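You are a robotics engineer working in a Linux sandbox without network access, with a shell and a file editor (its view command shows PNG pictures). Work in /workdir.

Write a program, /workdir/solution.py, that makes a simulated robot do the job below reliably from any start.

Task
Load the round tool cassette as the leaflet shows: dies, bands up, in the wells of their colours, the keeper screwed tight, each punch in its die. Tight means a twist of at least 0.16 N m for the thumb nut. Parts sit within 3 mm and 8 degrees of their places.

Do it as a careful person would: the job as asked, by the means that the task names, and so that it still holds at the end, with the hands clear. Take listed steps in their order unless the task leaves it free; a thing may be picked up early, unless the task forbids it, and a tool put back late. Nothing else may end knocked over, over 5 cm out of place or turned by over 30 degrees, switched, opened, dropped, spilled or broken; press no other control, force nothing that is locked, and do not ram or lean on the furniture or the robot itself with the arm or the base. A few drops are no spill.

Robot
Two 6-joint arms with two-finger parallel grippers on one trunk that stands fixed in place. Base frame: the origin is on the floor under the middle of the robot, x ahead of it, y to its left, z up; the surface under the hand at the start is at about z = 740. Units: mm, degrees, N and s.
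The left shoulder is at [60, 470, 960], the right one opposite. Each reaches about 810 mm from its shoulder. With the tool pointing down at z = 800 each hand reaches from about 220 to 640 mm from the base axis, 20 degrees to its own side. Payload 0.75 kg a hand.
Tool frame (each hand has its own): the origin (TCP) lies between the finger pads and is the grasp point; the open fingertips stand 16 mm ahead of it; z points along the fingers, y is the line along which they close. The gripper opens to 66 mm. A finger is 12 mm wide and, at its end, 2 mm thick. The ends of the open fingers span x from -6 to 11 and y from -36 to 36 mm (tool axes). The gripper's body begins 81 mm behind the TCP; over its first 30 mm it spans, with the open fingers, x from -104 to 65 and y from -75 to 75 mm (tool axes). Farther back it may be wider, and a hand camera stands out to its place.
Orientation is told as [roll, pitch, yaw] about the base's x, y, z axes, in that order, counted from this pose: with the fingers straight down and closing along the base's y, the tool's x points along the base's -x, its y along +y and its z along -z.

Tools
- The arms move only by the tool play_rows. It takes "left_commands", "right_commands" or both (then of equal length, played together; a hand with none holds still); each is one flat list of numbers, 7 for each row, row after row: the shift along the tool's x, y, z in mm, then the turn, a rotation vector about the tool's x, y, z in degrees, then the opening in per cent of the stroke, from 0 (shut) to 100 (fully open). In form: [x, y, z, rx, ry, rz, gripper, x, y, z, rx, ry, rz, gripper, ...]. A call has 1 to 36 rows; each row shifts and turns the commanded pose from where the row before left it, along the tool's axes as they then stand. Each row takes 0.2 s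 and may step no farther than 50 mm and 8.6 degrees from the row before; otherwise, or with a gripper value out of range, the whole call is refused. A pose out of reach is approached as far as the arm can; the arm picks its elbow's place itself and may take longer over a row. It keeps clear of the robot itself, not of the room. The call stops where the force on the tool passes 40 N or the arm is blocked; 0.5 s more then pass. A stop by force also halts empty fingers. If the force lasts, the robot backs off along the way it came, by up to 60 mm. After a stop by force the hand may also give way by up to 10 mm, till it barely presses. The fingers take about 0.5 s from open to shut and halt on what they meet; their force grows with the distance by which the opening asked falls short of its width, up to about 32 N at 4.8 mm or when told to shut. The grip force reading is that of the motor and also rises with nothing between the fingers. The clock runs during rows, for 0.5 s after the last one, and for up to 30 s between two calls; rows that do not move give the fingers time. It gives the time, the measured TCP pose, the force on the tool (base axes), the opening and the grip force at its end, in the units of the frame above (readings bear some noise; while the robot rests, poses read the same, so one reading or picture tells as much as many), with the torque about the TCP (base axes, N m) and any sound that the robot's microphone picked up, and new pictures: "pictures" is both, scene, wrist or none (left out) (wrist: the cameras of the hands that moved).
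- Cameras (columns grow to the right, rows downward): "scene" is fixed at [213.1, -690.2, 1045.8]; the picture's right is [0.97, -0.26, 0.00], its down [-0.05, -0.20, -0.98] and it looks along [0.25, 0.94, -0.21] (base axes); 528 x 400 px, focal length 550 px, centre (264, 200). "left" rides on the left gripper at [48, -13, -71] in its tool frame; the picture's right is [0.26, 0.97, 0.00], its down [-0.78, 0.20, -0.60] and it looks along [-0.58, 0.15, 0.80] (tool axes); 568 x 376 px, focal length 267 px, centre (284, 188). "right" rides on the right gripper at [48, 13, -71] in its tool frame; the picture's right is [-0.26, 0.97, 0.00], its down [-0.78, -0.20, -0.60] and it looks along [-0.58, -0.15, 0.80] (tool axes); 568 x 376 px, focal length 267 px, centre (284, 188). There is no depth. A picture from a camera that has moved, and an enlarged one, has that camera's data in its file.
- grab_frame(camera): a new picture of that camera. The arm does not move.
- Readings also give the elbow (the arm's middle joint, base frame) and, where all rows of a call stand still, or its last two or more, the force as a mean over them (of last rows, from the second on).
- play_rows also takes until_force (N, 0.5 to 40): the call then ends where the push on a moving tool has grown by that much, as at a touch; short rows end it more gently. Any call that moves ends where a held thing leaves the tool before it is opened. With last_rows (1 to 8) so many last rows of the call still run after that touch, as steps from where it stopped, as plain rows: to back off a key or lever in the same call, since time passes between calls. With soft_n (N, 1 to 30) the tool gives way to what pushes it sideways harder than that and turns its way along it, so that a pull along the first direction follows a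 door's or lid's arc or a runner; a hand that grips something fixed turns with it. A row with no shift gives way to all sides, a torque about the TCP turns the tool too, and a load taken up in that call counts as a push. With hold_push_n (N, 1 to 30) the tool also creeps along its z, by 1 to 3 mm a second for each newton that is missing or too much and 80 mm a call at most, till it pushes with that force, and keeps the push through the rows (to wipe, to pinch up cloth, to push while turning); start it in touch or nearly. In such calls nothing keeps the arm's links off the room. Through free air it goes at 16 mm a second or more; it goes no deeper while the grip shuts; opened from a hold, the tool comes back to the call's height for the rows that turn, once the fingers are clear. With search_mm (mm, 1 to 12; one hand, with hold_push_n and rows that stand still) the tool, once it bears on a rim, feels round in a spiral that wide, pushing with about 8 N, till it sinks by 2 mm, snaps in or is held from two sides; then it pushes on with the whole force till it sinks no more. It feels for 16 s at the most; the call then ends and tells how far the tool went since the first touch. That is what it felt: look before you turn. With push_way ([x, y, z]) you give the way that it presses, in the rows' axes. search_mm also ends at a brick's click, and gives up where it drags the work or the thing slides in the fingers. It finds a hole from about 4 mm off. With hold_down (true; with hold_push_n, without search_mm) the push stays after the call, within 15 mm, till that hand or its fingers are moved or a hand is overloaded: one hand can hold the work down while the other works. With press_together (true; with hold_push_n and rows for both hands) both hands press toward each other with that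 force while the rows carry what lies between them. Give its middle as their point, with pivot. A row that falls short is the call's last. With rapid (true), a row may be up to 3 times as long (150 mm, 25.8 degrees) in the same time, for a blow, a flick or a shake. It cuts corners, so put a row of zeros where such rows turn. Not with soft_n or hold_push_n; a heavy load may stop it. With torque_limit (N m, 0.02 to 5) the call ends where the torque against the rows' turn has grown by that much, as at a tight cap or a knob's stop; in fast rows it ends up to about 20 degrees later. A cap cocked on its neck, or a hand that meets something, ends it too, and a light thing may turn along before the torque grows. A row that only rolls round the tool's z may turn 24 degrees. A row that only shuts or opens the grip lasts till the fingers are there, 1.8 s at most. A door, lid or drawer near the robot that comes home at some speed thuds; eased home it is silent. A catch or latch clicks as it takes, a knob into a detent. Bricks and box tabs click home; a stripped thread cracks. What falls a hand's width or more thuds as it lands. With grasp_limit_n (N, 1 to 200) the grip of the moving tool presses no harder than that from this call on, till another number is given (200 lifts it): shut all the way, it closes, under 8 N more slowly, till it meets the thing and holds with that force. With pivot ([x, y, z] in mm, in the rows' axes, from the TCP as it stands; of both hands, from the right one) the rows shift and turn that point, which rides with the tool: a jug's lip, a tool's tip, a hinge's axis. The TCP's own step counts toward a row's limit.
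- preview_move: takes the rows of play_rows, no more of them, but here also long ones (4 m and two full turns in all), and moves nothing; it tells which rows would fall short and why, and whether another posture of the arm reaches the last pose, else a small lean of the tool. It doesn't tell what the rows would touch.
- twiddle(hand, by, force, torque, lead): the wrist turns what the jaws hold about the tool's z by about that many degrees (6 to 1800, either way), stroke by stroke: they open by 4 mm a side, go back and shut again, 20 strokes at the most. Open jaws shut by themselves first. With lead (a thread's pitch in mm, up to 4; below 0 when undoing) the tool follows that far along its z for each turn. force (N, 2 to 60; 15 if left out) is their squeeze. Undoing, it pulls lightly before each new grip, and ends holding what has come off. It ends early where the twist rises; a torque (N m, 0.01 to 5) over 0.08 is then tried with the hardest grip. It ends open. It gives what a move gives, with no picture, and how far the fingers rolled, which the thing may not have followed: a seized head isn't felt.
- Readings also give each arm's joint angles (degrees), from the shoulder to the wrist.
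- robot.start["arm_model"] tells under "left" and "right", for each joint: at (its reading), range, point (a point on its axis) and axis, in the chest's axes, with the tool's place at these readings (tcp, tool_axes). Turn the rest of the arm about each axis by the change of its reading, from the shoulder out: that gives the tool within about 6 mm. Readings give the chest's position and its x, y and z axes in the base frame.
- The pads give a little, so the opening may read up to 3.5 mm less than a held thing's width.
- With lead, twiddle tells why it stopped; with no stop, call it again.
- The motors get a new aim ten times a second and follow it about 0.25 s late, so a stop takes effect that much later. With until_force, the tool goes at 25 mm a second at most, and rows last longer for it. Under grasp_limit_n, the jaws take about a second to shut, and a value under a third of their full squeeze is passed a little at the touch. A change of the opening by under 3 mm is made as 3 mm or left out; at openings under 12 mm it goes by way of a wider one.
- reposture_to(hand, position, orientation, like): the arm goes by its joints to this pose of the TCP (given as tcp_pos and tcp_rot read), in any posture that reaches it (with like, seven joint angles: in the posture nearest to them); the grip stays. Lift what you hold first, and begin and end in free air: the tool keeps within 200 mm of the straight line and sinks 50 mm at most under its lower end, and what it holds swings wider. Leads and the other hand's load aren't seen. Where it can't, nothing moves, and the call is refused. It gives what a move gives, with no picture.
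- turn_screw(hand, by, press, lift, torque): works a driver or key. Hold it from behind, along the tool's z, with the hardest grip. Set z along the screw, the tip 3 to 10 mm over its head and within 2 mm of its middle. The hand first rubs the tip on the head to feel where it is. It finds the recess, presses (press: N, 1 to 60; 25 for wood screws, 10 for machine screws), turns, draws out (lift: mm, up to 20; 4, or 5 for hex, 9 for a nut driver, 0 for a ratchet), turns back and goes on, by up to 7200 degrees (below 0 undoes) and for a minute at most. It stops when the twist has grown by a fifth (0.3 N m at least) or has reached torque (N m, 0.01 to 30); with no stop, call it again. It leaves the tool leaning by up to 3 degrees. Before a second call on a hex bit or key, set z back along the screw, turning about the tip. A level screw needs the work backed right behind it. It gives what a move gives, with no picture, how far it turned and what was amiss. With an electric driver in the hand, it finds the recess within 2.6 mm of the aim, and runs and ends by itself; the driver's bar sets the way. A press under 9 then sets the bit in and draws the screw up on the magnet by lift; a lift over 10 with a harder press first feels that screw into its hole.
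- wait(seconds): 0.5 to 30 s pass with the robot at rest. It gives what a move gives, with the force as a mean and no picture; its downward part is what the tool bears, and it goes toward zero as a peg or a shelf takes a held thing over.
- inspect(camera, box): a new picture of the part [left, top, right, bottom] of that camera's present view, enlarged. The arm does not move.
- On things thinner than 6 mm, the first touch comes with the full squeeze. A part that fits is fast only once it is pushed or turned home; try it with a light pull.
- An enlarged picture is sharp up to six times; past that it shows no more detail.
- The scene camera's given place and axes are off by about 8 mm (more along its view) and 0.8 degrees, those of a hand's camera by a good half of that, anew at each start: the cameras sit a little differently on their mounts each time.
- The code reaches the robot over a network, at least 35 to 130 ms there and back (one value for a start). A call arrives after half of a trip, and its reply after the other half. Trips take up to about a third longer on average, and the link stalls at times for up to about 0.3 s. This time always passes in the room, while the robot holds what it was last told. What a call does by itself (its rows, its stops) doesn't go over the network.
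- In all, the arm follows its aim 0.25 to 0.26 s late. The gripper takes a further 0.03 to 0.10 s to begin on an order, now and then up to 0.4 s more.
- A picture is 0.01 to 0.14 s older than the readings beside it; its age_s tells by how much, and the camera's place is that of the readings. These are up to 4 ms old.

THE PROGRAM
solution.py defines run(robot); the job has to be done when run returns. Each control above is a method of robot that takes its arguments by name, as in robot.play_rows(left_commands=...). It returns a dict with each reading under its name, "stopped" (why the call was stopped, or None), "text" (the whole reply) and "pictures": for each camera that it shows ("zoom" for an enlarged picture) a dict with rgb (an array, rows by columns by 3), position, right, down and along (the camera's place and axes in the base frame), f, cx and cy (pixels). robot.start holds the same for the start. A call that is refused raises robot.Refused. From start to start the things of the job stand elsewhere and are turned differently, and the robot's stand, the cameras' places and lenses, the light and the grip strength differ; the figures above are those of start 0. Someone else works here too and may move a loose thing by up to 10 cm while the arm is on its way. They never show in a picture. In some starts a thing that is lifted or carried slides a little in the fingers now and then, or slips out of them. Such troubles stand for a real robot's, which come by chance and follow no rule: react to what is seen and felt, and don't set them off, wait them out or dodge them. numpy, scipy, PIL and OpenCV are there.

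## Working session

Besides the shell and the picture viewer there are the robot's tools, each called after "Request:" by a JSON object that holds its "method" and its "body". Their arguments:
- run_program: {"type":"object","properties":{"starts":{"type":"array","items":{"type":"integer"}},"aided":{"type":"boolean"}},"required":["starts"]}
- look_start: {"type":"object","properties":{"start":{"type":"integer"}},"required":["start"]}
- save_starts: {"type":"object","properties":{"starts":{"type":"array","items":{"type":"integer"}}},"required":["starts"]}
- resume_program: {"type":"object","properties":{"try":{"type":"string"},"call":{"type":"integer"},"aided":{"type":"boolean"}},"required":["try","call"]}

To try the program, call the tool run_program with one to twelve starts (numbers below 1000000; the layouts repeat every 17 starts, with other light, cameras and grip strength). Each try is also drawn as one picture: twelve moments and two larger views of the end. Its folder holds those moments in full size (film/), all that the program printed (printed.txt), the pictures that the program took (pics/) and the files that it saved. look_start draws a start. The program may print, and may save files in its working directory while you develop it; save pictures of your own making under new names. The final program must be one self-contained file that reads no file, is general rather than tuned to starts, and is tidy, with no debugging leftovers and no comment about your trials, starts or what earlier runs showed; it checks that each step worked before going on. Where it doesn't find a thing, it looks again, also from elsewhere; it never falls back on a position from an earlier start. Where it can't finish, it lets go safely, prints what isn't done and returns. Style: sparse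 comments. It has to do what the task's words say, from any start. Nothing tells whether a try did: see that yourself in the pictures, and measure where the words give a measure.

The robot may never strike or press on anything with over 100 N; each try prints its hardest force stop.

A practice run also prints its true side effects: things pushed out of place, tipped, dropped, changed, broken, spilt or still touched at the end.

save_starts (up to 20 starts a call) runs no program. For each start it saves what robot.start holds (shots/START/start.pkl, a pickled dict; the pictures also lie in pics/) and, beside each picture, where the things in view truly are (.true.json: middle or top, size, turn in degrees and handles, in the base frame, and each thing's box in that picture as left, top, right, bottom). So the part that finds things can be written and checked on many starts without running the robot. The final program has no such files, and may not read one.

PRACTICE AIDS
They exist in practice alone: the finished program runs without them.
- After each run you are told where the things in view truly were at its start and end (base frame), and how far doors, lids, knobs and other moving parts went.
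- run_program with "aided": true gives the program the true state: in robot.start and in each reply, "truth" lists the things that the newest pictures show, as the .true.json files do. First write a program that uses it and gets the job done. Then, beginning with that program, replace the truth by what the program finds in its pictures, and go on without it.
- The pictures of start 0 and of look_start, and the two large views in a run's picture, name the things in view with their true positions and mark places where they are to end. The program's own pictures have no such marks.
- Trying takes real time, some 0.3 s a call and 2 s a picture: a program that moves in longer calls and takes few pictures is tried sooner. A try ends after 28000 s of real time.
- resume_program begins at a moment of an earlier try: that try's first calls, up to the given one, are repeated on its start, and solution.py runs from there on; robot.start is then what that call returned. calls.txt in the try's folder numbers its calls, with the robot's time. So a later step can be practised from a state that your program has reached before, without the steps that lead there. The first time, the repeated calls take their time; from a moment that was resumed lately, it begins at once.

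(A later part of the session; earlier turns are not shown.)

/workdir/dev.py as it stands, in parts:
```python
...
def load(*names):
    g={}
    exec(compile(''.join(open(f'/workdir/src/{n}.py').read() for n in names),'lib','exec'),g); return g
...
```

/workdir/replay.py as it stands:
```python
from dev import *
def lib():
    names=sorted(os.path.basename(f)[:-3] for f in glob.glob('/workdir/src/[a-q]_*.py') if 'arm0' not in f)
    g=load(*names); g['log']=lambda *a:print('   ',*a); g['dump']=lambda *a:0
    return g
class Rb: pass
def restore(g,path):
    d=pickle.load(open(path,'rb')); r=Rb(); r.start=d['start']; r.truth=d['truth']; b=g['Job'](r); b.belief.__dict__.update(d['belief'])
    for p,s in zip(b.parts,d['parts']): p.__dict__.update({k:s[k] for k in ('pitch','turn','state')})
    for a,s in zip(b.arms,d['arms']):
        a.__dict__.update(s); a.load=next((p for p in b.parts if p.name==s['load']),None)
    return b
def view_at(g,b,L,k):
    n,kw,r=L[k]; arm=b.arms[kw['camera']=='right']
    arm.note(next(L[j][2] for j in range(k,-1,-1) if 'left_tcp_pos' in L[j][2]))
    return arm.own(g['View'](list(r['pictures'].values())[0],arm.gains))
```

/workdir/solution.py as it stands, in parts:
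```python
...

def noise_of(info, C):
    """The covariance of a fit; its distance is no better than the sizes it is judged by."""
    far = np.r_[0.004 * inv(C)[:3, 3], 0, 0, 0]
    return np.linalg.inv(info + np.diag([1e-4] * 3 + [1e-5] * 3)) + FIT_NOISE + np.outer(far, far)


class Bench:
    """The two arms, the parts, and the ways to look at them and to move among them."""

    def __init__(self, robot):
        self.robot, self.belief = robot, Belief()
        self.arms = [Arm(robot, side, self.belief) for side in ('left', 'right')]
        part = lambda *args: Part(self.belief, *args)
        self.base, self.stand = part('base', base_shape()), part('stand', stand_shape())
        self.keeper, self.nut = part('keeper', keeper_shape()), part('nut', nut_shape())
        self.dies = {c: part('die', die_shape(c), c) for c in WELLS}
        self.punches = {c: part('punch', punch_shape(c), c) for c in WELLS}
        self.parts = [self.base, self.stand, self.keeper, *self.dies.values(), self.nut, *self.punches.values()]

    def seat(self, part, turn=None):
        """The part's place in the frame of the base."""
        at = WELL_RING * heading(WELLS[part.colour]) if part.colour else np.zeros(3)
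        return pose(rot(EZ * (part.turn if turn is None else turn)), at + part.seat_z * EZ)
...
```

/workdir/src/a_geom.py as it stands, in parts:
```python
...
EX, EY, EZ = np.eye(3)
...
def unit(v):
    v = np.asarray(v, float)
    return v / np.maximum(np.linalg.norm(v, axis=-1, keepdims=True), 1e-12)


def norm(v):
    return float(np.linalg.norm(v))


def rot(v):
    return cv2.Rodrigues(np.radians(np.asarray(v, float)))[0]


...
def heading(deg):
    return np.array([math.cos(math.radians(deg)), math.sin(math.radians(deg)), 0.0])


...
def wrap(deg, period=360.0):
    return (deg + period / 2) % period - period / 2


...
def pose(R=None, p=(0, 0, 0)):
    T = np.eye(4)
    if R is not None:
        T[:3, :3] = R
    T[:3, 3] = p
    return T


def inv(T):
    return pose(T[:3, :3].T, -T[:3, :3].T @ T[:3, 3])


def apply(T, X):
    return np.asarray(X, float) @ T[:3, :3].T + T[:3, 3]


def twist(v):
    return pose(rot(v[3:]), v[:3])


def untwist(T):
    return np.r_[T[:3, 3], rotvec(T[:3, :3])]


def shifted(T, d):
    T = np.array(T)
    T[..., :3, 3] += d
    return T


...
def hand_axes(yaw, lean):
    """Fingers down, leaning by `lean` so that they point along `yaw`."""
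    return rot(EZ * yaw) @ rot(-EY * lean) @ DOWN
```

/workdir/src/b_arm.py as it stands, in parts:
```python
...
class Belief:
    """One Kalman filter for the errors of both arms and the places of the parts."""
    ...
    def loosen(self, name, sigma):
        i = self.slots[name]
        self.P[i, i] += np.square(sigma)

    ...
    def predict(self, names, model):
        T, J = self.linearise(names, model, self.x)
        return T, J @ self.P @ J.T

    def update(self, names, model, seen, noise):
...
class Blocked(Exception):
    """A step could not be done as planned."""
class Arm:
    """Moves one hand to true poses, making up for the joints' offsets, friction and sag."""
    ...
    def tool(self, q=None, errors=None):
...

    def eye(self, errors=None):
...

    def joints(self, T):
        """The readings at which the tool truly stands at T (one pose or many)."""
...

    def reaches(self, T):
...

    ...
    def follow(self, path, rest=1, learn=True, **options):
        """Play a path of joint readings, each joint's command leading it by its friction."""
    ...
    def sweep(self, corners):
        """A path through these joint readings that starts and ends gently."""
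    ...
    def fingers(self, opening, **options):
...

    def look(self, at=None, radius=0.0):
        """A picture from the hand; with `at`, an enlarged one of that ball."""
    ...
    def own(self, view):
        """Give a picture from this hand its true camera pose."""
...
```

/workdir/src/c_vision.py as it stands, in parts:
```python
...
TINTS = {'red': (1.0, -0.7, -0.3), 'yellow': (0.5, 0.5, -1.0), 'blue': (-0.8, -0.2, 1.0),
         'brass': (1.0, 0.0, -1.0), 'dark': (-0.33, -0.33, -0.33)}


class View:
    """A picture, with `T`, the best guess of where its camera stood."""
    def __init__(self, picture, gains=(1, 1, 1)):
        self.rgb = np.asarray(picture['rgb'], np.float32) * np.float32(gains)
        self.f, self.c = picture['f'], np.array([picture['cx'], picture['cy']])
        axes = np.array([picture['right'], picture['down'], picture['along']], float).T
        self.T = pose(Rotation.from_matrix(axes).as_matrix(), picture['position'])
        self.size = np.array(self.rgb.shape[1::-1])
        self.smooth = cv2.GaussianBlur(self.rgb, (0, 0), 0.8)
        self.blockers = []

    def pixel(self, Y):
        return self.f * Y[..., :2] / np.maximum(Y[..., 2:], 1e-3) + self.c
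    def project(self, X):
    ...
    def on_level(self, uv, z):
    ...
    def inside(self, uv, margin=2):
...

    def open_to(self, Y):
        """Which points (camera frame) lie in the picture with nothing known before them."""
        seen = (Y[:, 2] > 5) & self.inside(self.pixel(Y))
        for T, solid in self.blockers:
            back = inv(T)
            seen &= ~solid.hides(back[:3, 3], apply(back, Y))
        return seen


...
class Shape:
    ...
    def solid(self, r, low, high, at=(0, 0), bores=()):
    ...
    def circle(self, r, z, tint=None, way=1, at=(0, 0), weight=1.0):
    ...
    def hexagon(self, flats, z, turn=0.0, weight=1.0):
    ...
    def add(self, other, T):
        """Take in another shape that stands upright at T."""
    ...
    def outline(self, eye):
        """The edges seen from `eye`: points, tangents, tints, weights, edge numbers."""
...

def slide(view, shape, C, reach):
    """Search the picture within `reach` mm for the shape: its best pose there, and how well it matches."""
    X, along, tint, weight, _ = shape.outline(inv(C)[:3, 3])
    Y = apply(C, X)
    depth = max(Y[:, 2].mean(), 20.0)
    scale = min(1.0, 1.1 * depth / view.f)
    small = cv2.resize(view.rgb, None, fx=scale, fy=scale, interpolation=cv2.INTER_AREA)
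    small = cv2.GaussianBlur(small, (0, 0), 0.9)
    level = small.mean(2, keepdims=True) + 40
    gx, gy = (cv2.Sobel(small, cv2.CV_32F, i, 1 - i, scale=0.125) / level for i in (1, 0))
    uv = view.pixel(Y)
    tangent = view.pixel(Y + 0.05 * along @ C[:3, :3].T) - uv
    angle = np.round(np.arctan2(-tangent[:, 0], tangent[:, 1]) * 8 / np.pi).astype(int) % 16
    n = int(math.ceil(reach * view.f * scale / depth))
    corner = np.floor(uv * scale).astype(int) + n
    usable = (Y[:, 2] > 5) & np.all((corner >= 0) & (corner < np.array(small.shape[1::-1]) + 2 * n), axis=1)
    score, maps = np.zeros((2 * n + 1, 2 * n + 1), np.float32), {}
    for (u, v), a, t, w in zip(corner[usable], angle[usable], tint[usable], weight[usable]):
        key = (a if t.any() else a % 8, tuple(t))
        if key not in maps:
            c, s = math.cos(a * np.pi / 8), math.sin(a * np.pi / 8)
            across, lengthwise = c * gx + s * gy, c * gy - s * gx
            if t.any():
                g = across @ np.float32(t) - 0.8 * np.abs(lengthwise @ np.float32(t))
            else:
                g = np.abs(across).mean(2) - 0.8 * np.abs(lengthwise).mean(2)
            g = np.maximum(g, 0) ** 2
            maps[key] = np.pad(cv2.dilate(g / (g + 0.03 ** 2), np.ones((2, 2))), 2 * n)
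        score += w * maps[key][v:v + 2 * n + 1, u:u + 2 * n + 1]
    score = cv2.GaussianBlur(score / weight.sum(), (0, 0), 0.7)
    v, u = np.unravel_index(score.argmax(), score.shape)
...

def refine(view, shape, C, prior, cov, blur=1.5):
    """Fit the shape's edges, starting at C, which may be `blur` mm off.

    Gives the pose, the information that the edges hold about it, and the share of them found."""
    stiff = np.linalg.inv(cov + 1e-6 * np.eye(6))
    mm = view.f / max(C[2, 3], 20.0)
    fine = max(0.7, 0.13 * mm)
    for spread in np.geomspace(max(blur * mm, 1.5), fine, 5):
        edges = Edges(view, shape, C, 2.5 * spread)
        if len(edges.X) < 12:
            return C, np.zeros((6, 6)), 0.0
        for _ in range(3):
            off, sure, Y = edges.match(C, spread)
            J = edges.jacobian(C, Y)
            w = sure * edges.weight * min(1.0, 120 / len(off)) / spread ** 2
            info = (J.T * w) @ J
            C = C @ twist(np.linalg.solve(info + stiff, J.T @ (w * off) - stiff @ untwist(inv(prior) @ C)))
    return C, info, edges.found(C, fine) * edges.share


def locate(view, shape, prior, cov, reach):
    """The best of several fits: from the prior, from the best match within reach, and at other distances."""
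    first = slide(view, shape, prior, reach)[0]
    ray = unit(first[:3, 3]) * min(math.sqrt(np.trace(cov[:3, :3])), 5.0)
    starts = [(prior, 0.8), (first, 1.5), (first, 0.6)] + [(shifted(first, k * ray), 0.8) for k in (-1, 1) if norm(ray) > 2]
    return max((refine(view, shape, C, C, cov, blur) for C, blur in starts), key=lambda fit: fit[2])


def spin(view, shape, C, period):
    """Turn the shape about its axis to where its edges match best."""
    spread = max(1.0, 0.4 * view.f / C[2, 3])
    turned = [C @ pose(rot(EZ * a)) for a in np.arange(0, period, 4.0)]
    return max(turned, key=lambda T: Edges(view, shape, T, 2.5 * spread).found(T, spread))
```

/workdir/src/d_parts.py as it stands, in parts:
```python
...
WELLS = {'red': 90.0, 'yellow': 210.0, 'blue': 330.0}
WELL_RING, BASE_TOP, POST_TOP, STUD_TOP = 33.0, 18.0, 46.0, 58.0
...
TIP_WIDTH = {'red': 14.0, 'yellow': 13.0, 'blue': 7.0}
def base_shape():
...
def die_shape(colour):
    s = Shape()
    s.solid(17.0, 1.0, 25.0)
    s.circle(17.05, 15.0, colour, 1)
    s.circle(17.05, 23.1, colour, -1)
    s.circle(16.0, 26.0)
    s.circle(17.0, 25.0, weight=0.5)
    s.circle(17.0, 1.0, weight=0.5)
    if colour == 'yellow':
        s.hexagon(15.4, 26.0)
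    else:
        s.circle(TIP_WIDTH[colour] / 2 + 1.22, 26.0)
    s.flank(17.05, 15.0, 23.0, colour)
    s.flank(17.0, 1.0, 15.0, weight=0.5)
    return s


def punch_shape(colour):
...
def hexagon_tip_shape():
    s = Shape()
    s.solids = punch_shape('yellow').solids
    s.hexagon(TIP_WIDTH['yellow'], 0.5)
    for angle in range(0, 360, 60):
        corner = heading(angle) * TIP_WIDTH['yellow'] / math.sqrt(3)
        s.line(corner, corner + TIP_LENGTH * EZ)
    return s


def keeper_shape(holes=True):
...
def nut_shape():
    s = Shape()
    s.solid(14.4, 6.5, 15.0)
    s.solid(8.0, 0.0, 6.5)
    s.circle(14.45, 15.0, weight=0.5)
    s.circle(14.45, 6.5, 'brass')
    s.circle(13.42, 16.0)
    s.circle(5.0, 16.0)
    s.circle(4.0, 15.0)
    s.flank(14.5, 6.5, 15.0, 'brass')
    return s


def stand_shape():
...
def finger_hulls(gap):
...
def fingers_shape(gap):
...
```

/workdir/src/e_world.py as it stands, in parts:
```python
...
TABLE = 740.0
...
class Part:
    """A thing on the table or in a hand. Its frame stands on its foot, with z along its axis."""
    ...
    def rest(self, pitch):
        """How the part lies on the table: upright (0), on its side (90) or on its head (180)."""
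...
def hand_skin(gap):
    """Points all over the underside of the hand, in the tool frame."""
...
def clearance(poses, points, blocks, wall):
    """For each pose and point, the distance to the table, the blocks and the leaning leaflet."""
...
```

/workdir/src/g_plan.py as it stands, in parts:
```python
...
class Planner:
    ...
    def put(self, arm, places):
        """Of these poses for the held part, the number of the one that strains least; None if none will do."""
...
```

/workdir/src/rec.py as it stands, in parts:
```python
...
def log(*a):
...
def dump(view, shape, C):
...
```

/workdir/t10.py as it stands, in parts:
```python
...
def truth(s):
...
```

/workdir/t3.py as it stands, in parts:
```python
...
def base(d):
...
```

View /workdir/tmp/m.png

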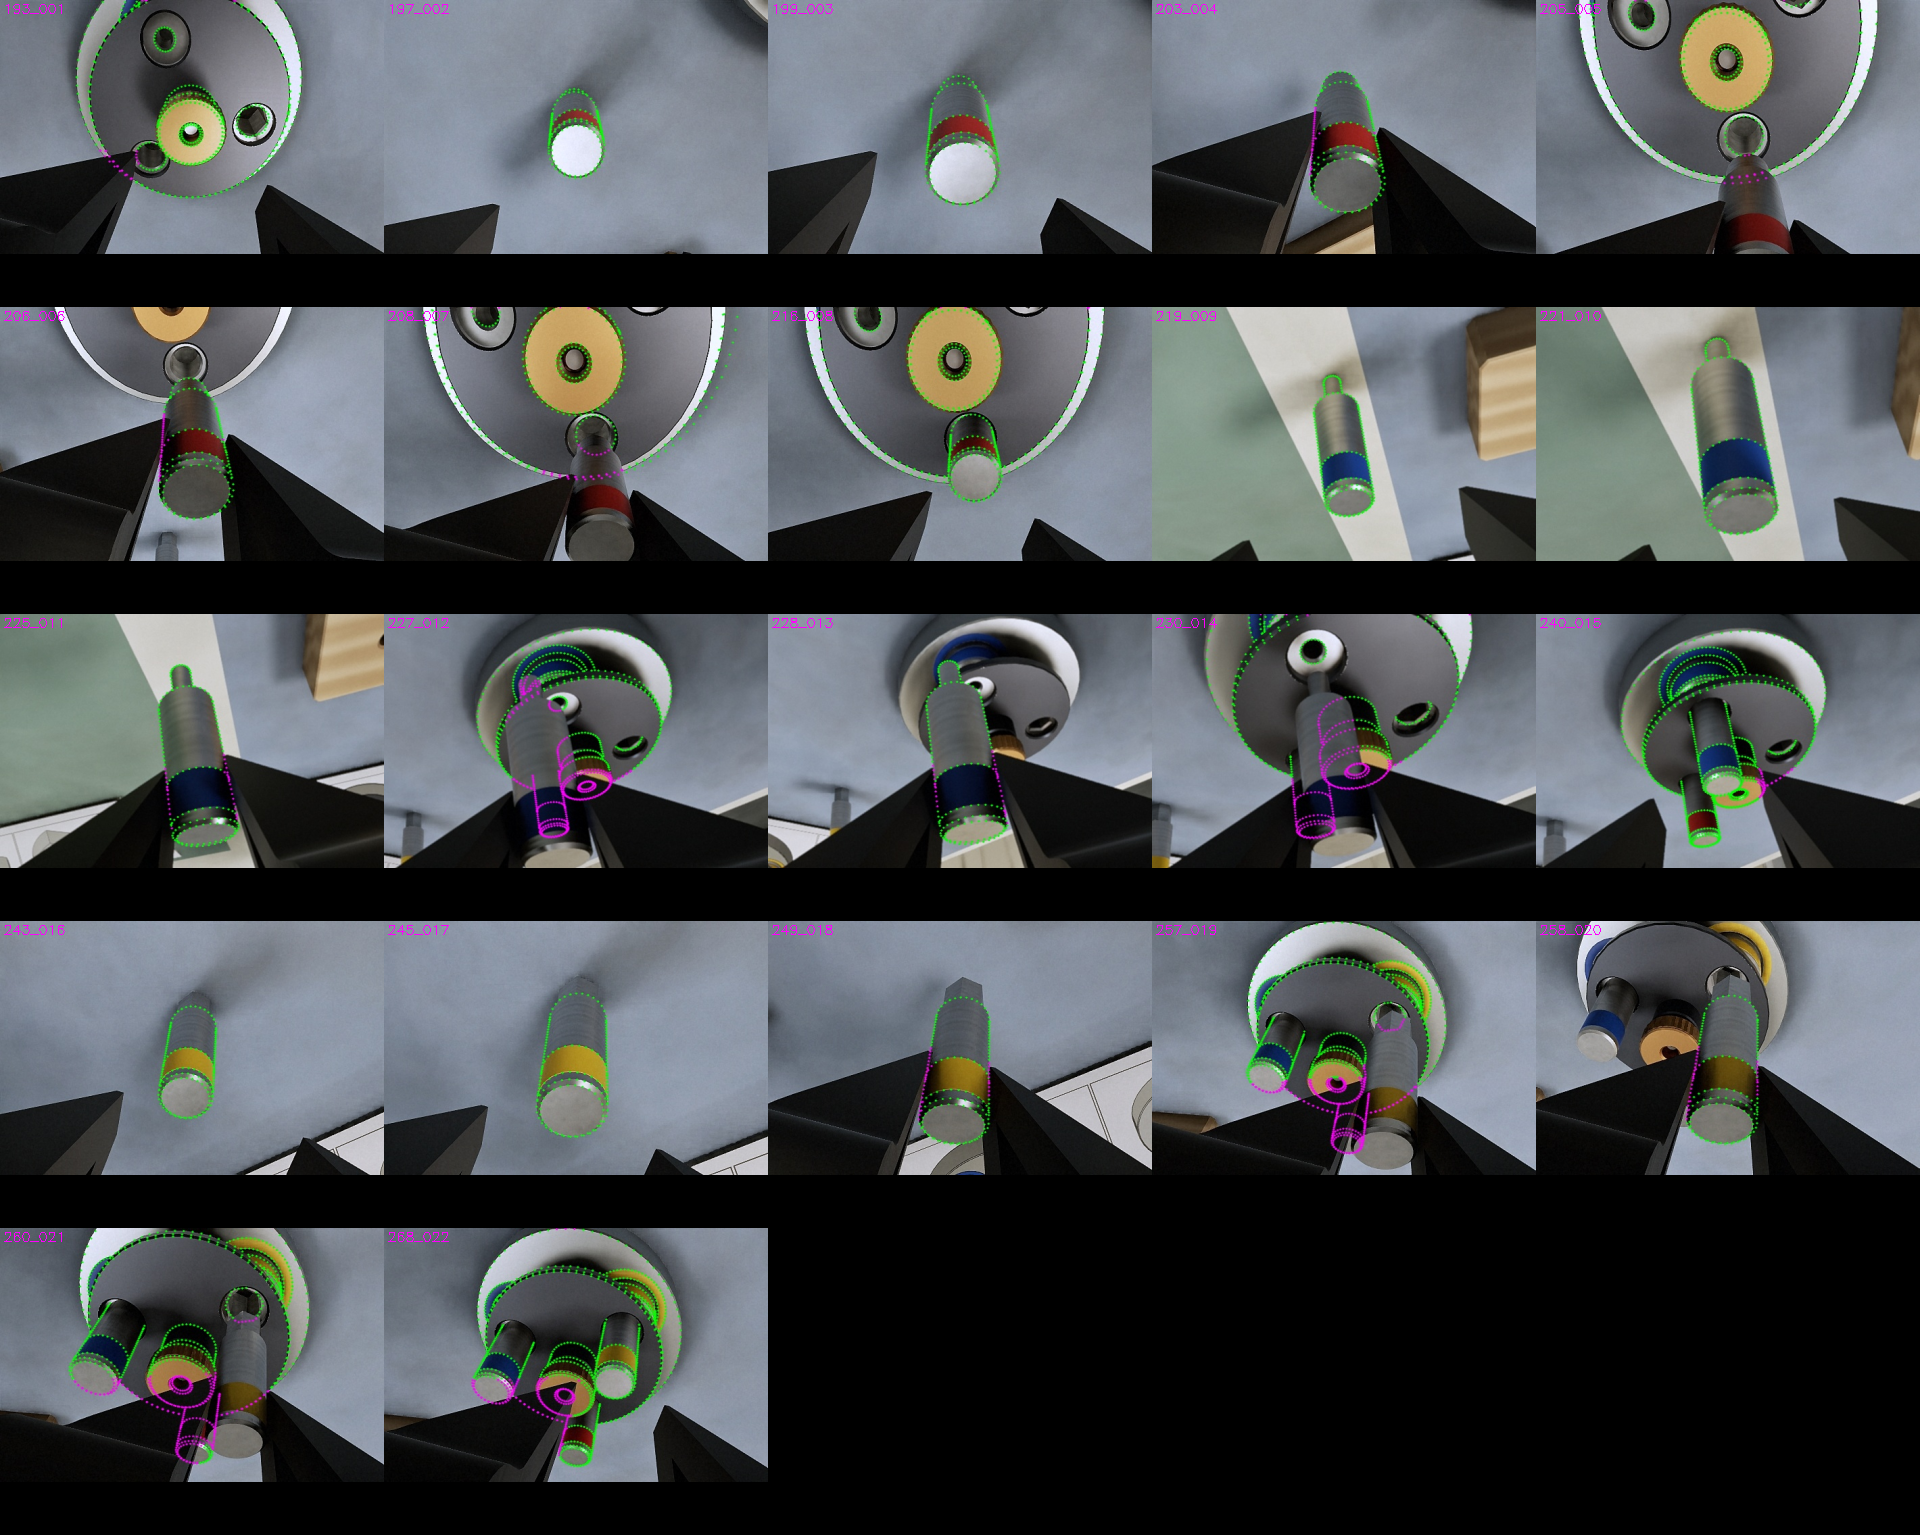

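View /workdir/tmp/n.png

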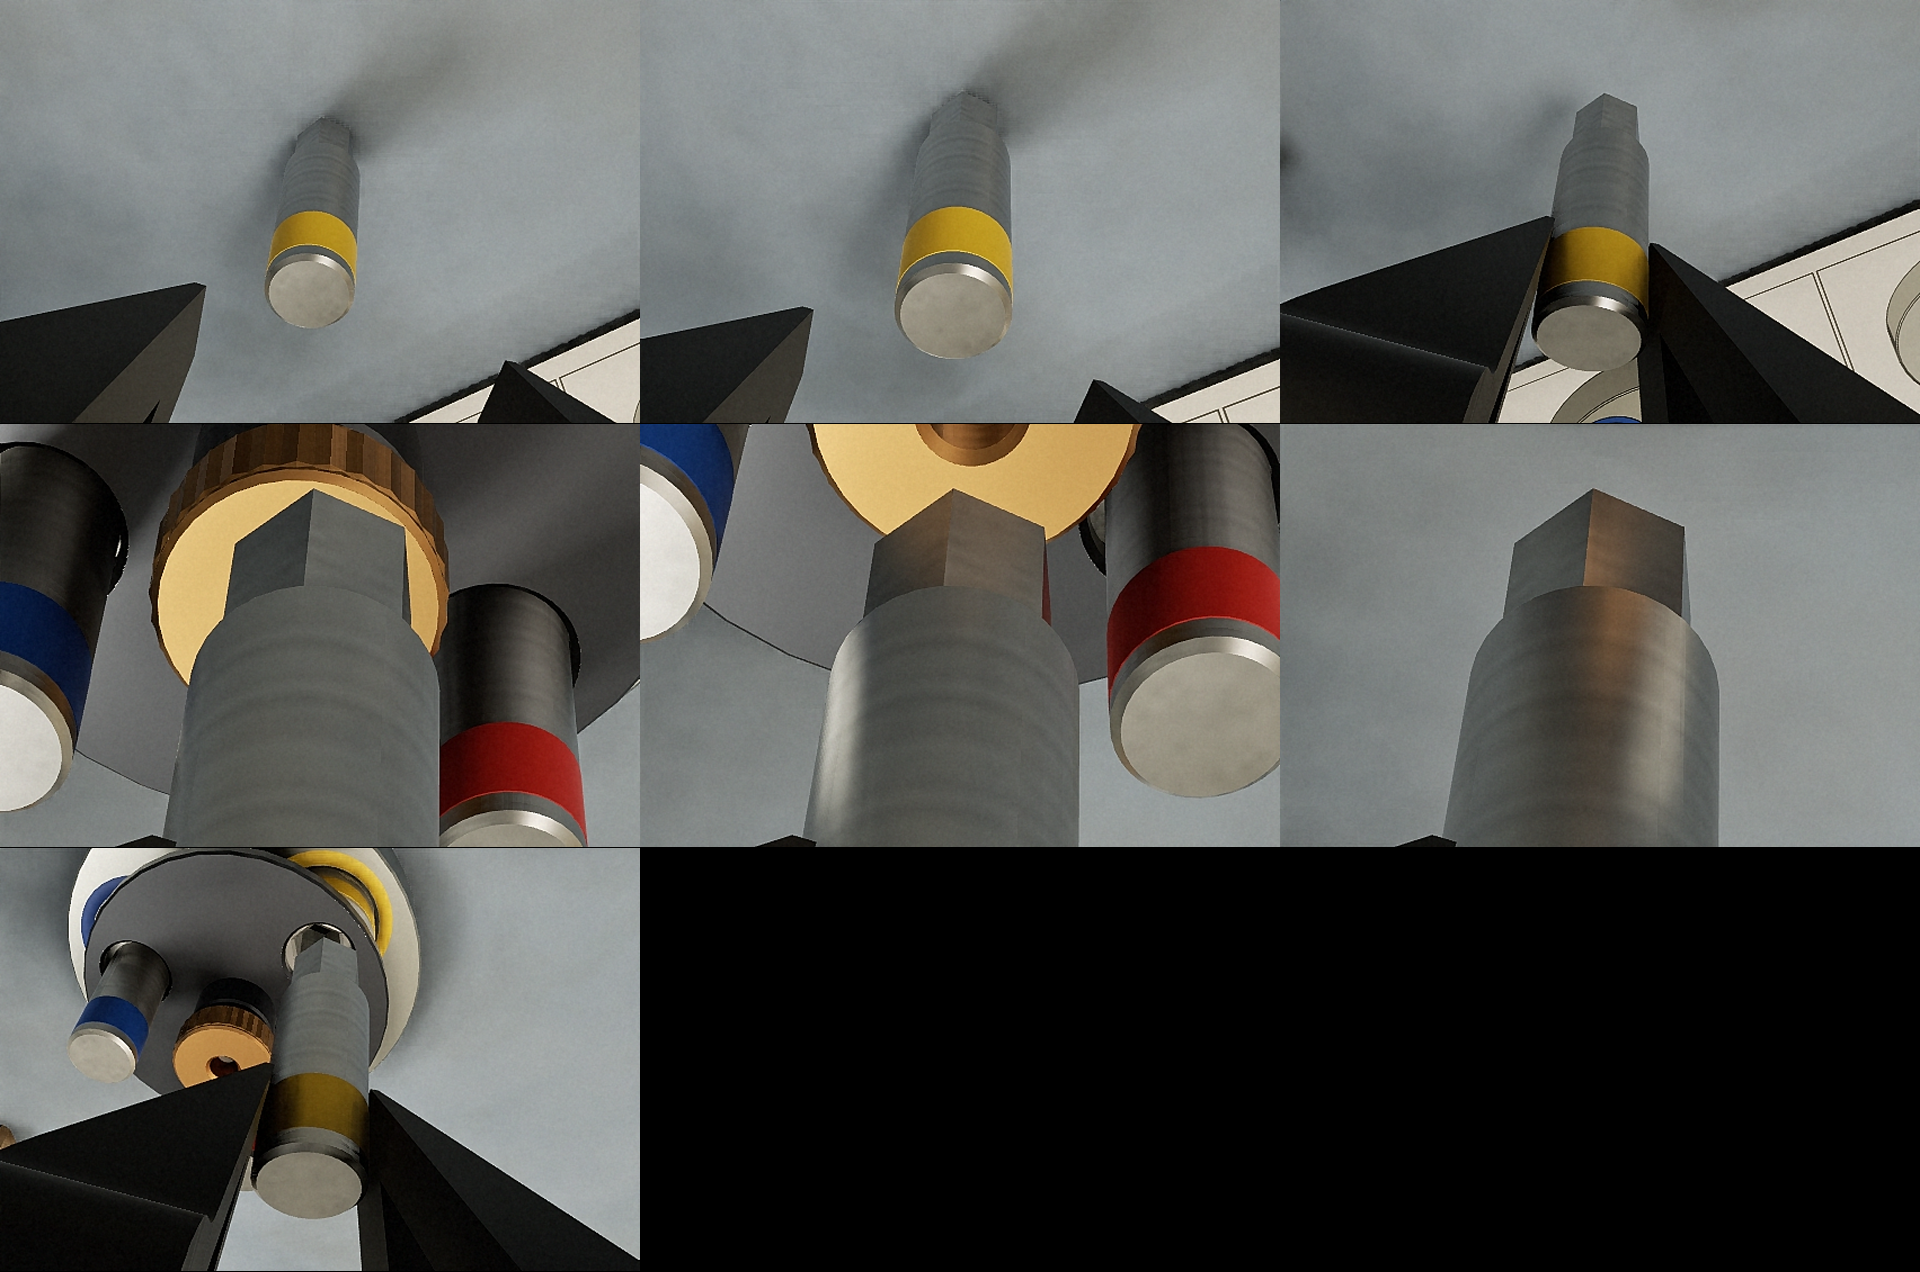

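```bash
cd /workdir && python3 - <<'E'
p='/workdir/src/c_vision.py'; s=open(p).read()
s=s.replace('''        self.blockers = []

    def pixel''','''        self.blockers, self.maps = [], {}

    def pixel''')
s=s.replace('''    def open_to(self, Y):''','''    def edge_map(self, scale, angle, tint):
        """Where the picture, shrunk by `scale`, has edges that face one of 16 ways; with a margin all round."""
        if scale not in self.maps:
            small = cv2.resize(self.rgb, None, fx=scale, fy=scale, interpolation=cv2.INTER_AREA)
            small = cv2.GaussianBlur(small, (0, 0), 0.9)
            level = small.mean(2, keepdims=True) + 40
            self.maps[scale] = [cv2.Sobel(small, cv2.CV_32F, i, 1 - i, scale=0.125) / level for i in (1, 0)]
        key = (scale, angle if any(tint) else angle % 8, tint)
        if key not in self.maps:
            (gx, gy), c, s = self.maps[scale], math.cos(angle * np.pi / 8), math.sin(angle * np.pi / 8)
            across, lengthwise = c * gx + s * gy, c * gy - s * gx
            if any(tint):
                g = across @ np.float32(tint) - 0.8 * np.abs(lengthwise @ np.float32(tint))
            else:
                g = (np.abs(across) - 0.8 * np.abs(lengthwise)) @ np.full(3, 1 / 3, np.float32)
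            g = np.maximum(g, 0) ** 2
            self.maps[key] = np.pad(cv2.dilate(g / (g + 0.03 ** 2), np.ones((2, 2))), MARGIN)
        return self.maps[key]

    def patches(self, colour):
        """Pixels in the middle of patches of this colour; large patches give several."""
        r, g, b = np.moveaxis(self.smooth, -1, 0)
        a, c, least = {'red': (r, g, 0.22), 'yellow': (np.minimum(r, 1.15 * g), b, 0.3), 'blue': (b, r, 0.2),
                       'brass': (np.minimum(r, 1.7 * g), b, 0.18)}[colour]
        mask = cv2.morphologyEx(np.uint8((a - c) / (a + c + 25) > least), cv2.MORPH_CLOSE, np.ones((3, 3)))
        _, _, stats, middles = cv2.connectedComponentsWithStats(mask)
        return middles[1:][stats[1:, cv2.CC_STAT_AREA] >= 4] + 0.5

    def open_to(self, Y):''').replace("patches of this colour; large patches give several.","patches of this colour.")
s=s.replace("""'dark': (-0.33, -0.33, -0.33)}
""","""'dark': (-0.33, -0.33, -0.33)}
MARGIN = 150
""")
a=s.index('def slide('); b=s.index('def refine(')
s=s[:a]+'''def slide(view, shape, C, reach):
    """Search the picture within `reach` mm for the shape: its best pose there, and how well it matches."""
    X, along, tint, weight, _ = shape.outline(inv(C)[:3, 3])
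    Y = apply(C, X)
    depth = max(Y[:, 2].mean(), 20.0)
    scale = min(1.0, 2 ** (round(2 * math.log2(1.1 * depth / view.f)) / 2))
    uv = view.pixel(Y)
    tangent = view.pixel(Y + 0.05 * along @ C[:3, :3].T) - uv
    angle = np.round(np.arctan2(-tangent[:, 0], tangent[:, 1]) * 8 / np.pi).astype(int) % 16
    n = min(math.ceil(reach * view.f * scale / depth), MARGIN // 2)
    corner = np.floor(uv * scale).astype(int) + MARGIN - n
    usable = (Y[:, 2] > 5) & view.inside(uv, (2 - n) / scale)
    score = np.zeros((2 * n + 1, 2 * n + 1), np.float32)
    for (u, v), a, t, w in zip(*(column[usable].tolist() for column in (corner, angle, tint, weight))):
        score += w * view.edge_map(scale, a, tuple(t))[v:v + 2 * n + 1, u:u + 2 * n + 1]
    score = cv2.GaussianBlur(score / weight.sum(), (0, 0), 0.7)
    v, u = np.unravel_index(score.argmax(), score.shape) if score.any() else (n, n)
    middle = Y.mean(0)
    moved = np.r_[(view.pixel(middle) + (np.array([u, v]) - n) / scale - view.c) / view.f, 1]
    return shifted(C, unit(moved) * norm(middle) - middle), float(score.max())


'''+s[b:]
a=s.index('def locate('); b=s.index('def spin(')
s=s[:a]+'''def noise_of(info, C):
    """The covariance of a fit; its distance is no better than the sizes it is judged by."""
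    far = np.r_[0.004 * inv(C)[:3, 3], 0, 0, 0]
    floor = np.diag(np.square([0.15, 0.15, 0.2, 0.15, 0.15, 0.25]))
    return np.linalg.inv(info + np.diag([1e-4] * 3 + [1e-5] * 3)) + floor + np.outer(far, far)


def surprise(prior, cov, C, info):
    miss = untwist(inv(C) @ prior)
    return math.sqrt(miss @ np.linalg.solve(cov + noise_of(info, C), miss))


def locate(view, shape, prior, cov, reach, freedom):
    """The best of several fits: from the prior, from the best match within reach, and at other distances."""
    first = slide(view, shape, prior, reach)[0]
    ray = unit(first[:3, 3]) * min(math.sqrt(np.trace(freedom[:3, :3])), 5.0)
    starts = [(prior, 0.8), (first, 1.5), (first, 0.6)] + [(shifted(first, k * ray), 0.8) for k in (-1, 1) if norm(ray) > 2]
    fits = [refine(view, shape, C, C, freedom, blur) for C, blur in starts]
    return max(fits, key=lambda fit: fit[2] - 0.003 * min(surprise(prior, cov, *fit[:2]), 7) ** 2)


'''+s[b:]
open(p,'w').write(s)

p='/workdir/src/d_parts.py'; s=open(p).read()
s=s.replace('''    s.circle(17.0, 1.0, weight=0.5)
''','''    s.circle(17.0, 1.0, weight=0.5)
    s.circle(16.0, 0.0)
''')
s=s.replace('''    s.circle(4.0, 15.0)
''','''    s.circle(4.0, 15.0)
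    s.circle(8.0, 0.3)
''')
s=s.replace("s.solid(8.0, 0.0, 6.5)","s.solid(8.0, 0.3, 6.5)")
s=s.replace("    s.hexagon(TIP_WIDTH['yellow'], 0.5)","    s.hexagon(TIP_WIDTH['yellow'], 0.0)")
open(p,'w').write(s)
E
cat > src/f_bench.py <<'E'
# ---------------------------------------------------------------- seeing and moving

class Bench:
    """The two arms, the parts, and the ways to look at them and to move among them."""

    def __init__(self, robot):
        self.robot, self.belief = robot, Belief()
        self.arms = [Arm(robot, side, self.belief) for side in ('left', 'right')]
        part = lambda *args: Part(self.belief, *args)
        self.base, self.stand = part('base', base_shape()), part('stand', stand_shape())
        self.keeper, self.nut = part('keeper', keeper_shape()), part('nut', nut_shape())
        self.dies = {c: part('die', die_shape(c), c) for c in WELLS}
        self.punches = {c: part('punch', punch_shape(c), c) for c in ('yellow', 'red', 'blue')}
        self.parts = [self.base, self.stand, *self.dies.values(), self.keeper, self.nut, *self.punches.values()]

    def seat(self, part, turn=None):
        """The part's place in the frame of the base."""
        at = WELL_RING * heading(WELLS[part.colour]) if part.colour else np.zeros(3)
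        return pose(rot(EZ * (part.turn if turn is None else turn)), at + part.seat_z * EZ)

    def where(self, part):
        return self.base.T @ self.seat(part) if part.state == 'seated' else part.T

    def shape_of(self, part):
        """The base is seen together with what sits in it."""
        if part is not self.base:
            return part.shape
        shape = base_shape()
        for p in self.parts:
            if p.state == 'seated':
                shape.add(keeper_shape(holes=False) if p is self.keeper else p.shape, self.seat(p))
        return shape

    def blocks(self, *without):
        return [block for part in self.parts if part.state in ('loose', 'seated') and part not in without
                for block in part.blocks(self.where(part))]

    def wall(self):
        """The leaflet stands behind all parts."""
        return max([570.0] + [p.middle[0] + p.radius + 5 for p in self.parts if p.state == 'loose' and p is not self.stand])

    def sight(self, view, part):
        """Tell the view which known things may hide this part."""
        arm = view.arm
        others = [p for p in self.parts if p is not part
                  and (p.state == 'loose' or (p.state == 'seated' and part is not self.base))]
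        view.blockers = [(inv(arm.eye()), finger) for finger in finger_hulls(arm.gap)]
        view.blockers += [(inv(view.T) @ self.where(p), p.shape) for p in others]
        if arm.load and arm.load is not part:
            view.blockers.append((inv(arm.eye()) @ arm.grasp, arm.load.shape))
        return view

    def find_camera(self, arm, view):
        """Where the camera sits on the hand, from how it sees the fingers."""
        model = lambda errors: inv(arm.eye(errors))
        prior, cov = self.belief.predict([arm.side], model)
        reach = 3 * math.sqrt(cov[0, 0] + cov[1, 1]) + 1
        C, info, score = locate(view, fingers_shape(arm.gap), prior, cov, reach, 4 * cov + 0.03 * np.eye(6))
        if score > 0.4:
            self.belief.update([arm.side], model, C, noise_of(info, C))
        log('camera', arm.side, round(score, 2), self.belief[arm.side][6:12])

    def in_camera(self, arm, part):
        model = lambda errors, place: inv(arm.tool(errors=errors) @ arm.eye(errors)) @ part.model(place)
        return [arm.side, part.name], model

    def match(self, view, part, reach):
        """Fit the part near where it is expected: its pose, the information and the score of the fit."""
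        names, model = self.in_camera(view.arm, part)
        prior, cov = self.belief.predict(names, model)
        shape, freedom = self.shape_of(part), 4 * cov + np.diag(np.square([5, 5, 3, 0.7, 0.7, 4]))
        C, info, score = locate(self.sight(view, part), shape, prior, cov, reach, freedom)
        if part.period and not part.pitch and part.kind != 'punch' and cov[5, 5] > 25 ** 2:
            C = spin(view, shape, C, part.period)
            C, info, score = refine(view, shape, C, C, freedom, 0.8)
            self.belief.x[self.belief.slots[part.name][3]] += untwist(inv(prior) @ C)[5]
        return C, info, score

    def accept(self, view, part, C, info, score):
        """Tell the filter about a good fit. A part that has moved must not upset what is known of the arm."""
        names, model = self.in_camera(view.arm, part)
        prior, cov = self.belief.predict(names, model)
        miss, odd = untwist(inv(C) @ prior), surprise(prior, cov, C, info)
        log('fit', part.name, part.pitch, round(score, 2), 'miss', miss, 'surprise', round(odd, 1)); dump(view, self.shape_of(part), C)
        if score < 0.42:
            return False
        if odd > 4.5:
            self.belief.loosen(part.name, [norm(miss[:3]), norm(miss[:3]), 0, norm(miss[3:])])
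            odd = surprise(*self.belief.predict(names, model), C, info)
        if odd > 9:
            return False
        self.belief.update(names, model, C, noise_of(info, C) * max(1, odd / 3.5) ** 2)
        return True

    def observe(self, arm, part, slack=5.0):
        """Look closely at the part where it should be. Gives the view if it is there."""
        cov = self.belief.predict(*self.in_camera(arm, part))[1]
        reach = min(3 * math.sqrt(np.linalg.eigvalsh(cov[:3, :3])[-1]) + slack, 45.0)
        view = arm.look(part.middle, math.hypot(part.radius, part.height / 2) + reach)
        return arm.own(view) if self.accept(view, part, *self.match(view, part, reach)) else None

    def weigh_up(self, arm):
        """Measure how the held part sits in the fingers."""
        part = arm.load
        middle, size = apply(arm.tool() @ arm.grasp, part.height / 2 * EZ), math.hypot(part.radius, part.height / 2)
        view = self.sight(arm.look(middle, size + 7), part)
        prior = inv(arm.eye()) @ arm.grasp
        about = pose(arm.grasp[:3, :3].T, apply(inv(arm.grasp), part.pad))
        ways = np.array([untwist(about @ twist(0.01 * way) @ inv(about)) / 0.01 for way in np.diag([3, 0.6, 3, 1, 6, 1])])
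        cov = ways.T @ ways + np.diag([0, 0, 0, 0, 0, 4.0])
        C, info, score = locate(view, part.shape, prior, cov, 6.0, cov)
        if score < 0.55:
            tilted = [prior @ about @ pose(rot(EY * a)) @ inv(about) for a in range(-32, 33, 8)]
            fits = [refine(view, part.shape, T, T, 9 * cov, 2.0) for T in (slide(view, part.shape, T, 10)[0] for T in tilted)]
            C, info, score = max(fits + [(C, info, score + 0.04)], key=lambda fit: fit[2])
        log('held', part.name, round(score, 2), untwist(inv(prior) @ C), 'gap', arm.gap); dump(view, part.shape, C)
        if score < 0.42:
            raise Blocked(f'the {part.name} is not seen in the hand')
        arm.grasp = arm.eye() @ C

    def find_flats(self, arm):
        """Measure how the hexagon tip of the held punch is turned."""
        view = self.sight(arm.look(apply(arm.tool() @ arm.grasp, 8 * EZ), 17), arm.load)
        shape = hexagon_tip_shape()
        C = spin(view, shape, inv(arm.eye()) @ arm.grasp, 60)
        C, _, score = refine(view, shape, C, C, np.diag(np.square([0.4, 0.4, 0.6, 0.05, 0.05, 6])), 0.8)
        turn = untwist(inv(inv(arm.eye()) @ arm.grasp) @ C)[5]
        log('flats', round(score, 2), round(turn, 1), untwist(inv(inv(arm.eye()) @ arm.grasp) @ C)); dump(view, shape, C)
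        if score > 0.3:
            arm.grasp = arm.grasp @ pose(rot(EZ * wrap(turn, 60)))

    def use(self, arm):
        for other in self.arms:
            if other is not arm:
                self.park(other)

    def park(self, arm):
        home = pose(hand_axes(-25 * arm.sign, 0), (270, 440 * arm.sign, 1090))
        if norm((arm.tool() - home)[:3, 3]) > 50:
            self.travel(arm, home)

    def travel(self, arm, goal):
        """Rise clear, swing over by the joints and come down to the goal."""
        skin = np.vstack([hand_skin(arm.gap), apply(arm.grasp, arm.load.skin())]) if arm.load else hand_skin(arm.gap)
        blocks, wall, now, best = self.blocks(), self.wall(), arm.tool(), None
        for level in (0, 80, 110, 150, 200, 260):
            ends = []
            for T in (now, goal):
                rise = max(TABLE + level - T[2, 3], 0)
                inward = unit((arm.chain.shoulder - T[:3, 3]) * (1, 1, 0))
                tops = [shifted(T, rise * EZ + k * rise * inward) for k in (0, 0.15, 0.4, 0.8)]
                ends.append(next((top for top in tops if arm.joints(top)[2] > min(22, arm.joints(T)[2] - 0.1)), tops[-1]))
            path = arm.sweep(np.array([arm.q] + [arm.joints(T) for T in (*ends, goal)]))
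            poses = np.array([now] + [arm.tool(q) for q in path])
            gaps = clearance(poses, skin, blocks, wall).min(1)
            wanted = [gap - 3 + 0.2 * np.linalg.norm(poses[:, :3, 3] - T[:3, 3], axis=1)
                      for gap, T in ((gaps[0], now), (gaps[-1], goal))]
            room = (gaps - np.minimum(np.minimum(*wanted), 22)).min()
            if best is None or room > best[0]:
                best = room, path
            if room >= 0:
                break
        log('travel', arm.side, goal[:3, 3], 'level', level, 'room', round(best[0], 1), 'rows', len(best[1]))
        arm.follow(best[1], rest=2)


E
cat > src/g_find.py <<'E'
# ---------------------------------------------------------------- finding the parts

class Finder:
    """Looks over the table for the parts whose places are not known."""

    def __init__(self, bench):
        self.bench = bench

    def lost(self):
        return [part for part in self.bench.parts if part.state == 'lost']

    def ways(self, part):
        """The ways in which the part may lie: (yaw, pitch)."""
        if part.kind in ('base', 'stand'):
            return [(yaw, 0) for yaw in range(0, int(part.period), 10)]
        if part.kind == 'keeper':
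            return [(yaw, 0) for yaw in range(0, 120, 15)]
        return [(0, 0), (0, 180)] + [(yaw, 90) for yaw in range(0, 360, 12)]

    def cues(self, view, part):
        """Pixels at which the part may show, the point of the part that they would be, and how nearly."""
        if part.kind == 'keeper':
            x, y = np.meshgrid(np.arange(200, 700, 50.0), np.arange(-400, 480, 50.0))
            uv = view.project(np.c_[x.ravel(), y.ravel(), np.full(x.size, TABLE)])
            return [(pixel, np.zeros(3), 30) for pixel in uv[view.inside(uv, -10)]]
        if part.kind == 'base':
            return [(pixel, WELL_RING * heading(angle) + BASE_TOP * EZ, 24)
                    for colour, angle in WELLS.items() for pixel in view.patches(colour)]
        height, reach = {'die': (19, 22), 'punch': (52, 14), 'nut': (13, 12), 'stand': (18, 40)}[part.kind]
        return [(pixel, height * EZ, reach) for pixel in view.patches(part.colour or 'brass')]

    def free(self, part, at):
        others = [p for p in self.bench.parts if p.state == 'loose' and p is not part]
        return (170 < at[0] < 720 and -450 < at[1] < 520
                and all(clearance(np.eye(4), at[None] * (1, 1, 0) + TABLE * EZ, [b[:6] + (2 * TABLE,) for b in p.blocks()], 1e4) > -1
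                        for p in others))

    def guesses(self, view, part, cues, shape, ways):
        """How well the part matches at each cue in each way: (score, place, yaw, pitch), the best first."""
        found = []
        for pixel, point, reach in cues:
            for yaw, pitch in ways:
                T = pose(rot(EZ * yaw), TABLE * EZ) @ part.rest(pitch)
                level = apply(T, point)
                T = shifted(T, view.on_level(pixel, level[2]) - level)
                if self.free(part, apply(T, point * EZ)):
                    C, score = slide(view, shape, inv(view.T) @ T, reach)
                    middle = apply(T, point)
                    at = T[:3, 3] + view.on_level(view.pixel(apply(C, point)), middle[2]) - middle
                    found.append((score, at, yaw, pitch))
        return sorted(found, key=lambda guess: -guess[0])

    def confirm(self, arm, part, cue, at):
        """Take a close picture of a likely place and fit the part in each way that it may lie."""
        bench, (_, point, reach) = self.bench, cue
        view = arm.look(at, part.radius + part.height * (0.9 if part.kind == 'punch' else 0.4) + 10)
        guesses = self.guesses(view, part, [(view.project(at), point, reach)], bench.shape_of(part), self.ways(part))
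        tried = [g for pitch in (0, 90, 180) for g in [g for g in guesses if g[3] == pitch][:2] if g[0] > 0.6 * guesses[0][0]]
        fits = []
        for _, place, yaw, pitch in tried:
            part.put(place, yaw, pitch, 20.0, 10.0 if pitch == 90 or not part.colour else 60.0)
            fit = bench.match(view, part, 5.0)
            fits.append((fit[2] - 0.04 * (pitch != 0), fit, bench.belief[part.name], pitch))
        if fits:
            score, fit, place, pitch = max(fits, key=lambda fit: fit[0])
            log('confirm', part.name, [(round(f[0], 2), f[3]) for f in fits], place)
            part.put(place, place[3], pitch, 20.0, 15.0)
            if score > 0.48 and bench.accept(view, part, *fit):
                return
            dump(view, bench.shape_of(part), fit[0])
        part.state = 'lost'

    def scan(self, view):
        bench, arm = self.bench, view.arm
        for part in self.lost():
            view = arm.own(view)
            shape, ways = bench.shape_of(part), self.ways(part)
            if part is bench.keeper:
                shape, ways = keeper_shape(holes=False), ways[:1]
            cues = [cue for cue in self.cues(view, part) if self.free(part, view.on_level(cue[0], TABLE + cue[1][2]))]
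            ranked = [(*best[0], cue) for cue in cues for best in [self.guesses(view, part, [cue], shape, ways)] if best]
            ranked = sorted(ranked, key=lambda guess: -guess[0])
            log('scan', part.name, len(cues), [(round(g[0], 2), *np.round(g[1][:2]).astype(int).tolist(), g[3]) for g in ranked[:3]])
            for score, place, yaw, pitch, cue in ranked[:2]:
                if score > 0.33 and part.state == 'lost':
                    self.confirm(arm, part, cue, apply(pose(rot(EZ * yaw), place) @ pose(part.rest(pitch)[:3, :3]), cue[1]))

    def survey(self, near=None):
        """Look from one place after another, first around `near`, till all is found."""
        left, right = self.bench.arms
        views = []
        if near is not None:
            arm = min(self.bench.arms, key=lambda a: norm(a.chain.shoulder - near))
            views += [(arm, near[0] - back, near[1], lean) for back, lean in ((70, 15), (130, 10), (40, 25))]
        for shift in (0, 110, -110):
            rows = [(250 + abs(shift) / 3, 0), (380 - abs(shift) / 3, 5), (470, 15 + abs(shift) / 10)]
            views += [(left, x, 220 + shift, lean) for x, lean in rows] + [(right, x, -130 - shift, lean) for x, lean in rows[::-1]]
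        for arm, x, y, lean in views:
            if not self.lost():
                return
            poses = [pose(hand_axes(0, lean + more), (np.clip(x, 230, 500), y, TABLE + 210)) for more in (0, 10, 20, 30)]
            T = next((T for T in poses if arm.reaches(T)), None)
            if T is not None:
                self.bench.use(arm)
                arm.opening = arm.STROKE
                self.bench.travel(arm, T)
                self.scan(arm.look())


E
mv src/g_plan.py src/g_plan.py.tmp; mv src/g_plan.py.tmp src/g_plan.py
cat > t15.py <<'E'
from replay import *
import time
from t10 import truth
g=lib(); globals().update(g)
def tn(p,T):
    for n in T:
        if (p.kind in n.split()[-1:] or (p.kind == 'keeper' and 'keeper' in n)) and (not p.colour or p.colour in n): return n
g['log']=lambda *a:0
for s in map(int,sys.argv[1:]):
  for side in (0,1):
    r=Rb(); r.start=pickle.load(open(f'shots/{s}/start.pkl','rb')); b=Bench(r); F=Finder(b); T=truth(s); arm=b.arms[side]
    view=arm.own(View(r.start['pictures'][arm.side],arm.gains)); out=[]; t0=time.time()
    for part in b.parts:
        shape,ways=b.shape_of(part),F.ways(part)
        if part is b.keeper: shape,ways=keeper_shape(holes=False),ways[:1]
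        cues=[cue for cue in F.cues(view,part) if F.free(part,view.on_level(cue[0],TABLE+cue[1][2]))]
        ranked=sorted([best[0] for cue in cues for best in [F.guesses(view,part,[cue],shape,ways)] if best],key=lambda g:-g[0])
        n=tn(part,T); c=np.array(T[n]['centre']) if n else np.zeros(3)
        good=[g_ for g_ in ranked if norm((g_[1]-c)[:2])<55]; bad=[g_ for g_ in ranked if norm((g_[1]-c)[:2])>=55]
        out.append(f"{part.name[:1]+part.kind[:2]} {good[0][0]*100 if good else 0:2.0f}{'' if not good or good[0][3]==0 else '*'}/{bad[0][0]*100 if bad else 0:2.0f}")
    print(s,side,' '.join(out),round(time.time()-t0,1))
E
python3 t15.py 0 1 2 3 5 8 14
```

```text
0 0 bba 88/29 sst  0/68 rdi 67/67 ydi 78/72 bdi 62/74 kke 80/58 nnu  0/84 ypu 71/77 rpu 61/60 bpu  0/73 3.2
0 1 bba 37/23 sst 72/76 rdi  0/56 ydi  0/61 bdi 44/66 kke 60/42 nnu 87/77 ypu  0/59 rpu 69/51 bpu 69/52 2.5
1 0 bba 63/28 sst 46/65 rdi 73/74 ydi 81/60 bdi 75/67 kke  0/53 nnu  0/77 ypu 74/76 rpu  0/54 bpu 75/73 3.6
1 1 bba 26/16 sst 62/54 rdi  0/41 ydi  0/59 bdi  0/59 kke 23/38 nnu 70/64 ypu  0/60 rpu 66/55 bpu  0/48 1.8
2 0 bba 91/18 sst  0/74 rdi 78/61 ydi  0/74 bdi 72/71 kke 23/47 nnu 91/76 ypu  0/76 rpu  0/58 bpu  0/57 2.6
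2 1 bba 75/22 sst  0/73 rdi  0/70 ydi  0/58 bdi  0/72 kke 68/73 nnu  0/87 ypu  0/57 rpu  0/50 bpu 63/50 2.0
3 0 bba 82/17 sst 44/58 rdi  0/68 ydi  0/35 bdi 75/62 kke 63/50 nnu  0/58 ypu 62/43 rpu  0/53 bpu  0/50 1.5
3 1 bba  0/14 sst 64/39 rdi  0/52 ydi  0/ 0 bdi 74/40 kke 59/42 nnu  0/74 ypu  0/35 rpu 72/ 0 bpu 67/39 1.0
5 0 bba 21/14 sst  0/44 rdi  0/ 0 ydi 67/ 0 bdi  0/54 kke  0/37 nnu  0/69 ypu  0/39 rpu  0/ 0 bpu 62/40 0.8
5 1 bba 50/17 sst 72/63 rdi  0/52 ydi 63/59 bdi  0/61 kke 63/47 nnu 85/67 ypu 65*/52 rpu 66/ 0 bpu 57/49 2.0
8 0 bba 73/27 sst  0/70 rdi 66/76 ydi 83/67 bdi 80/71 kke 33/54 nnu  0/81 ypu  0/81 rpu 67/66 bpu  0/77 3.4
8 1 bba 80/19 sst 67/74 rdi 35*/71 ydi  0/69 bdi  0/74 kke 81/57 nnu  0/90 ypu 69/56 rpu 52/51 bpu 76/55 2.3
14 0 bba 79/13 sst  0/60 rdi  0/71 ydi  0/71 bdi 52/65 kke 79/54 nnu 83/76 ypu  0/60 rpu 70/44 bpu 46*/51 2.6
14 1 bba 72/23 sst 58/70 rdi  0/65 ydi  0/65 bdi  0/60 kke 46/57 nnu 90/78 ypu 76/55 rpu 43*/51 bpu 71*/50 2.8
```

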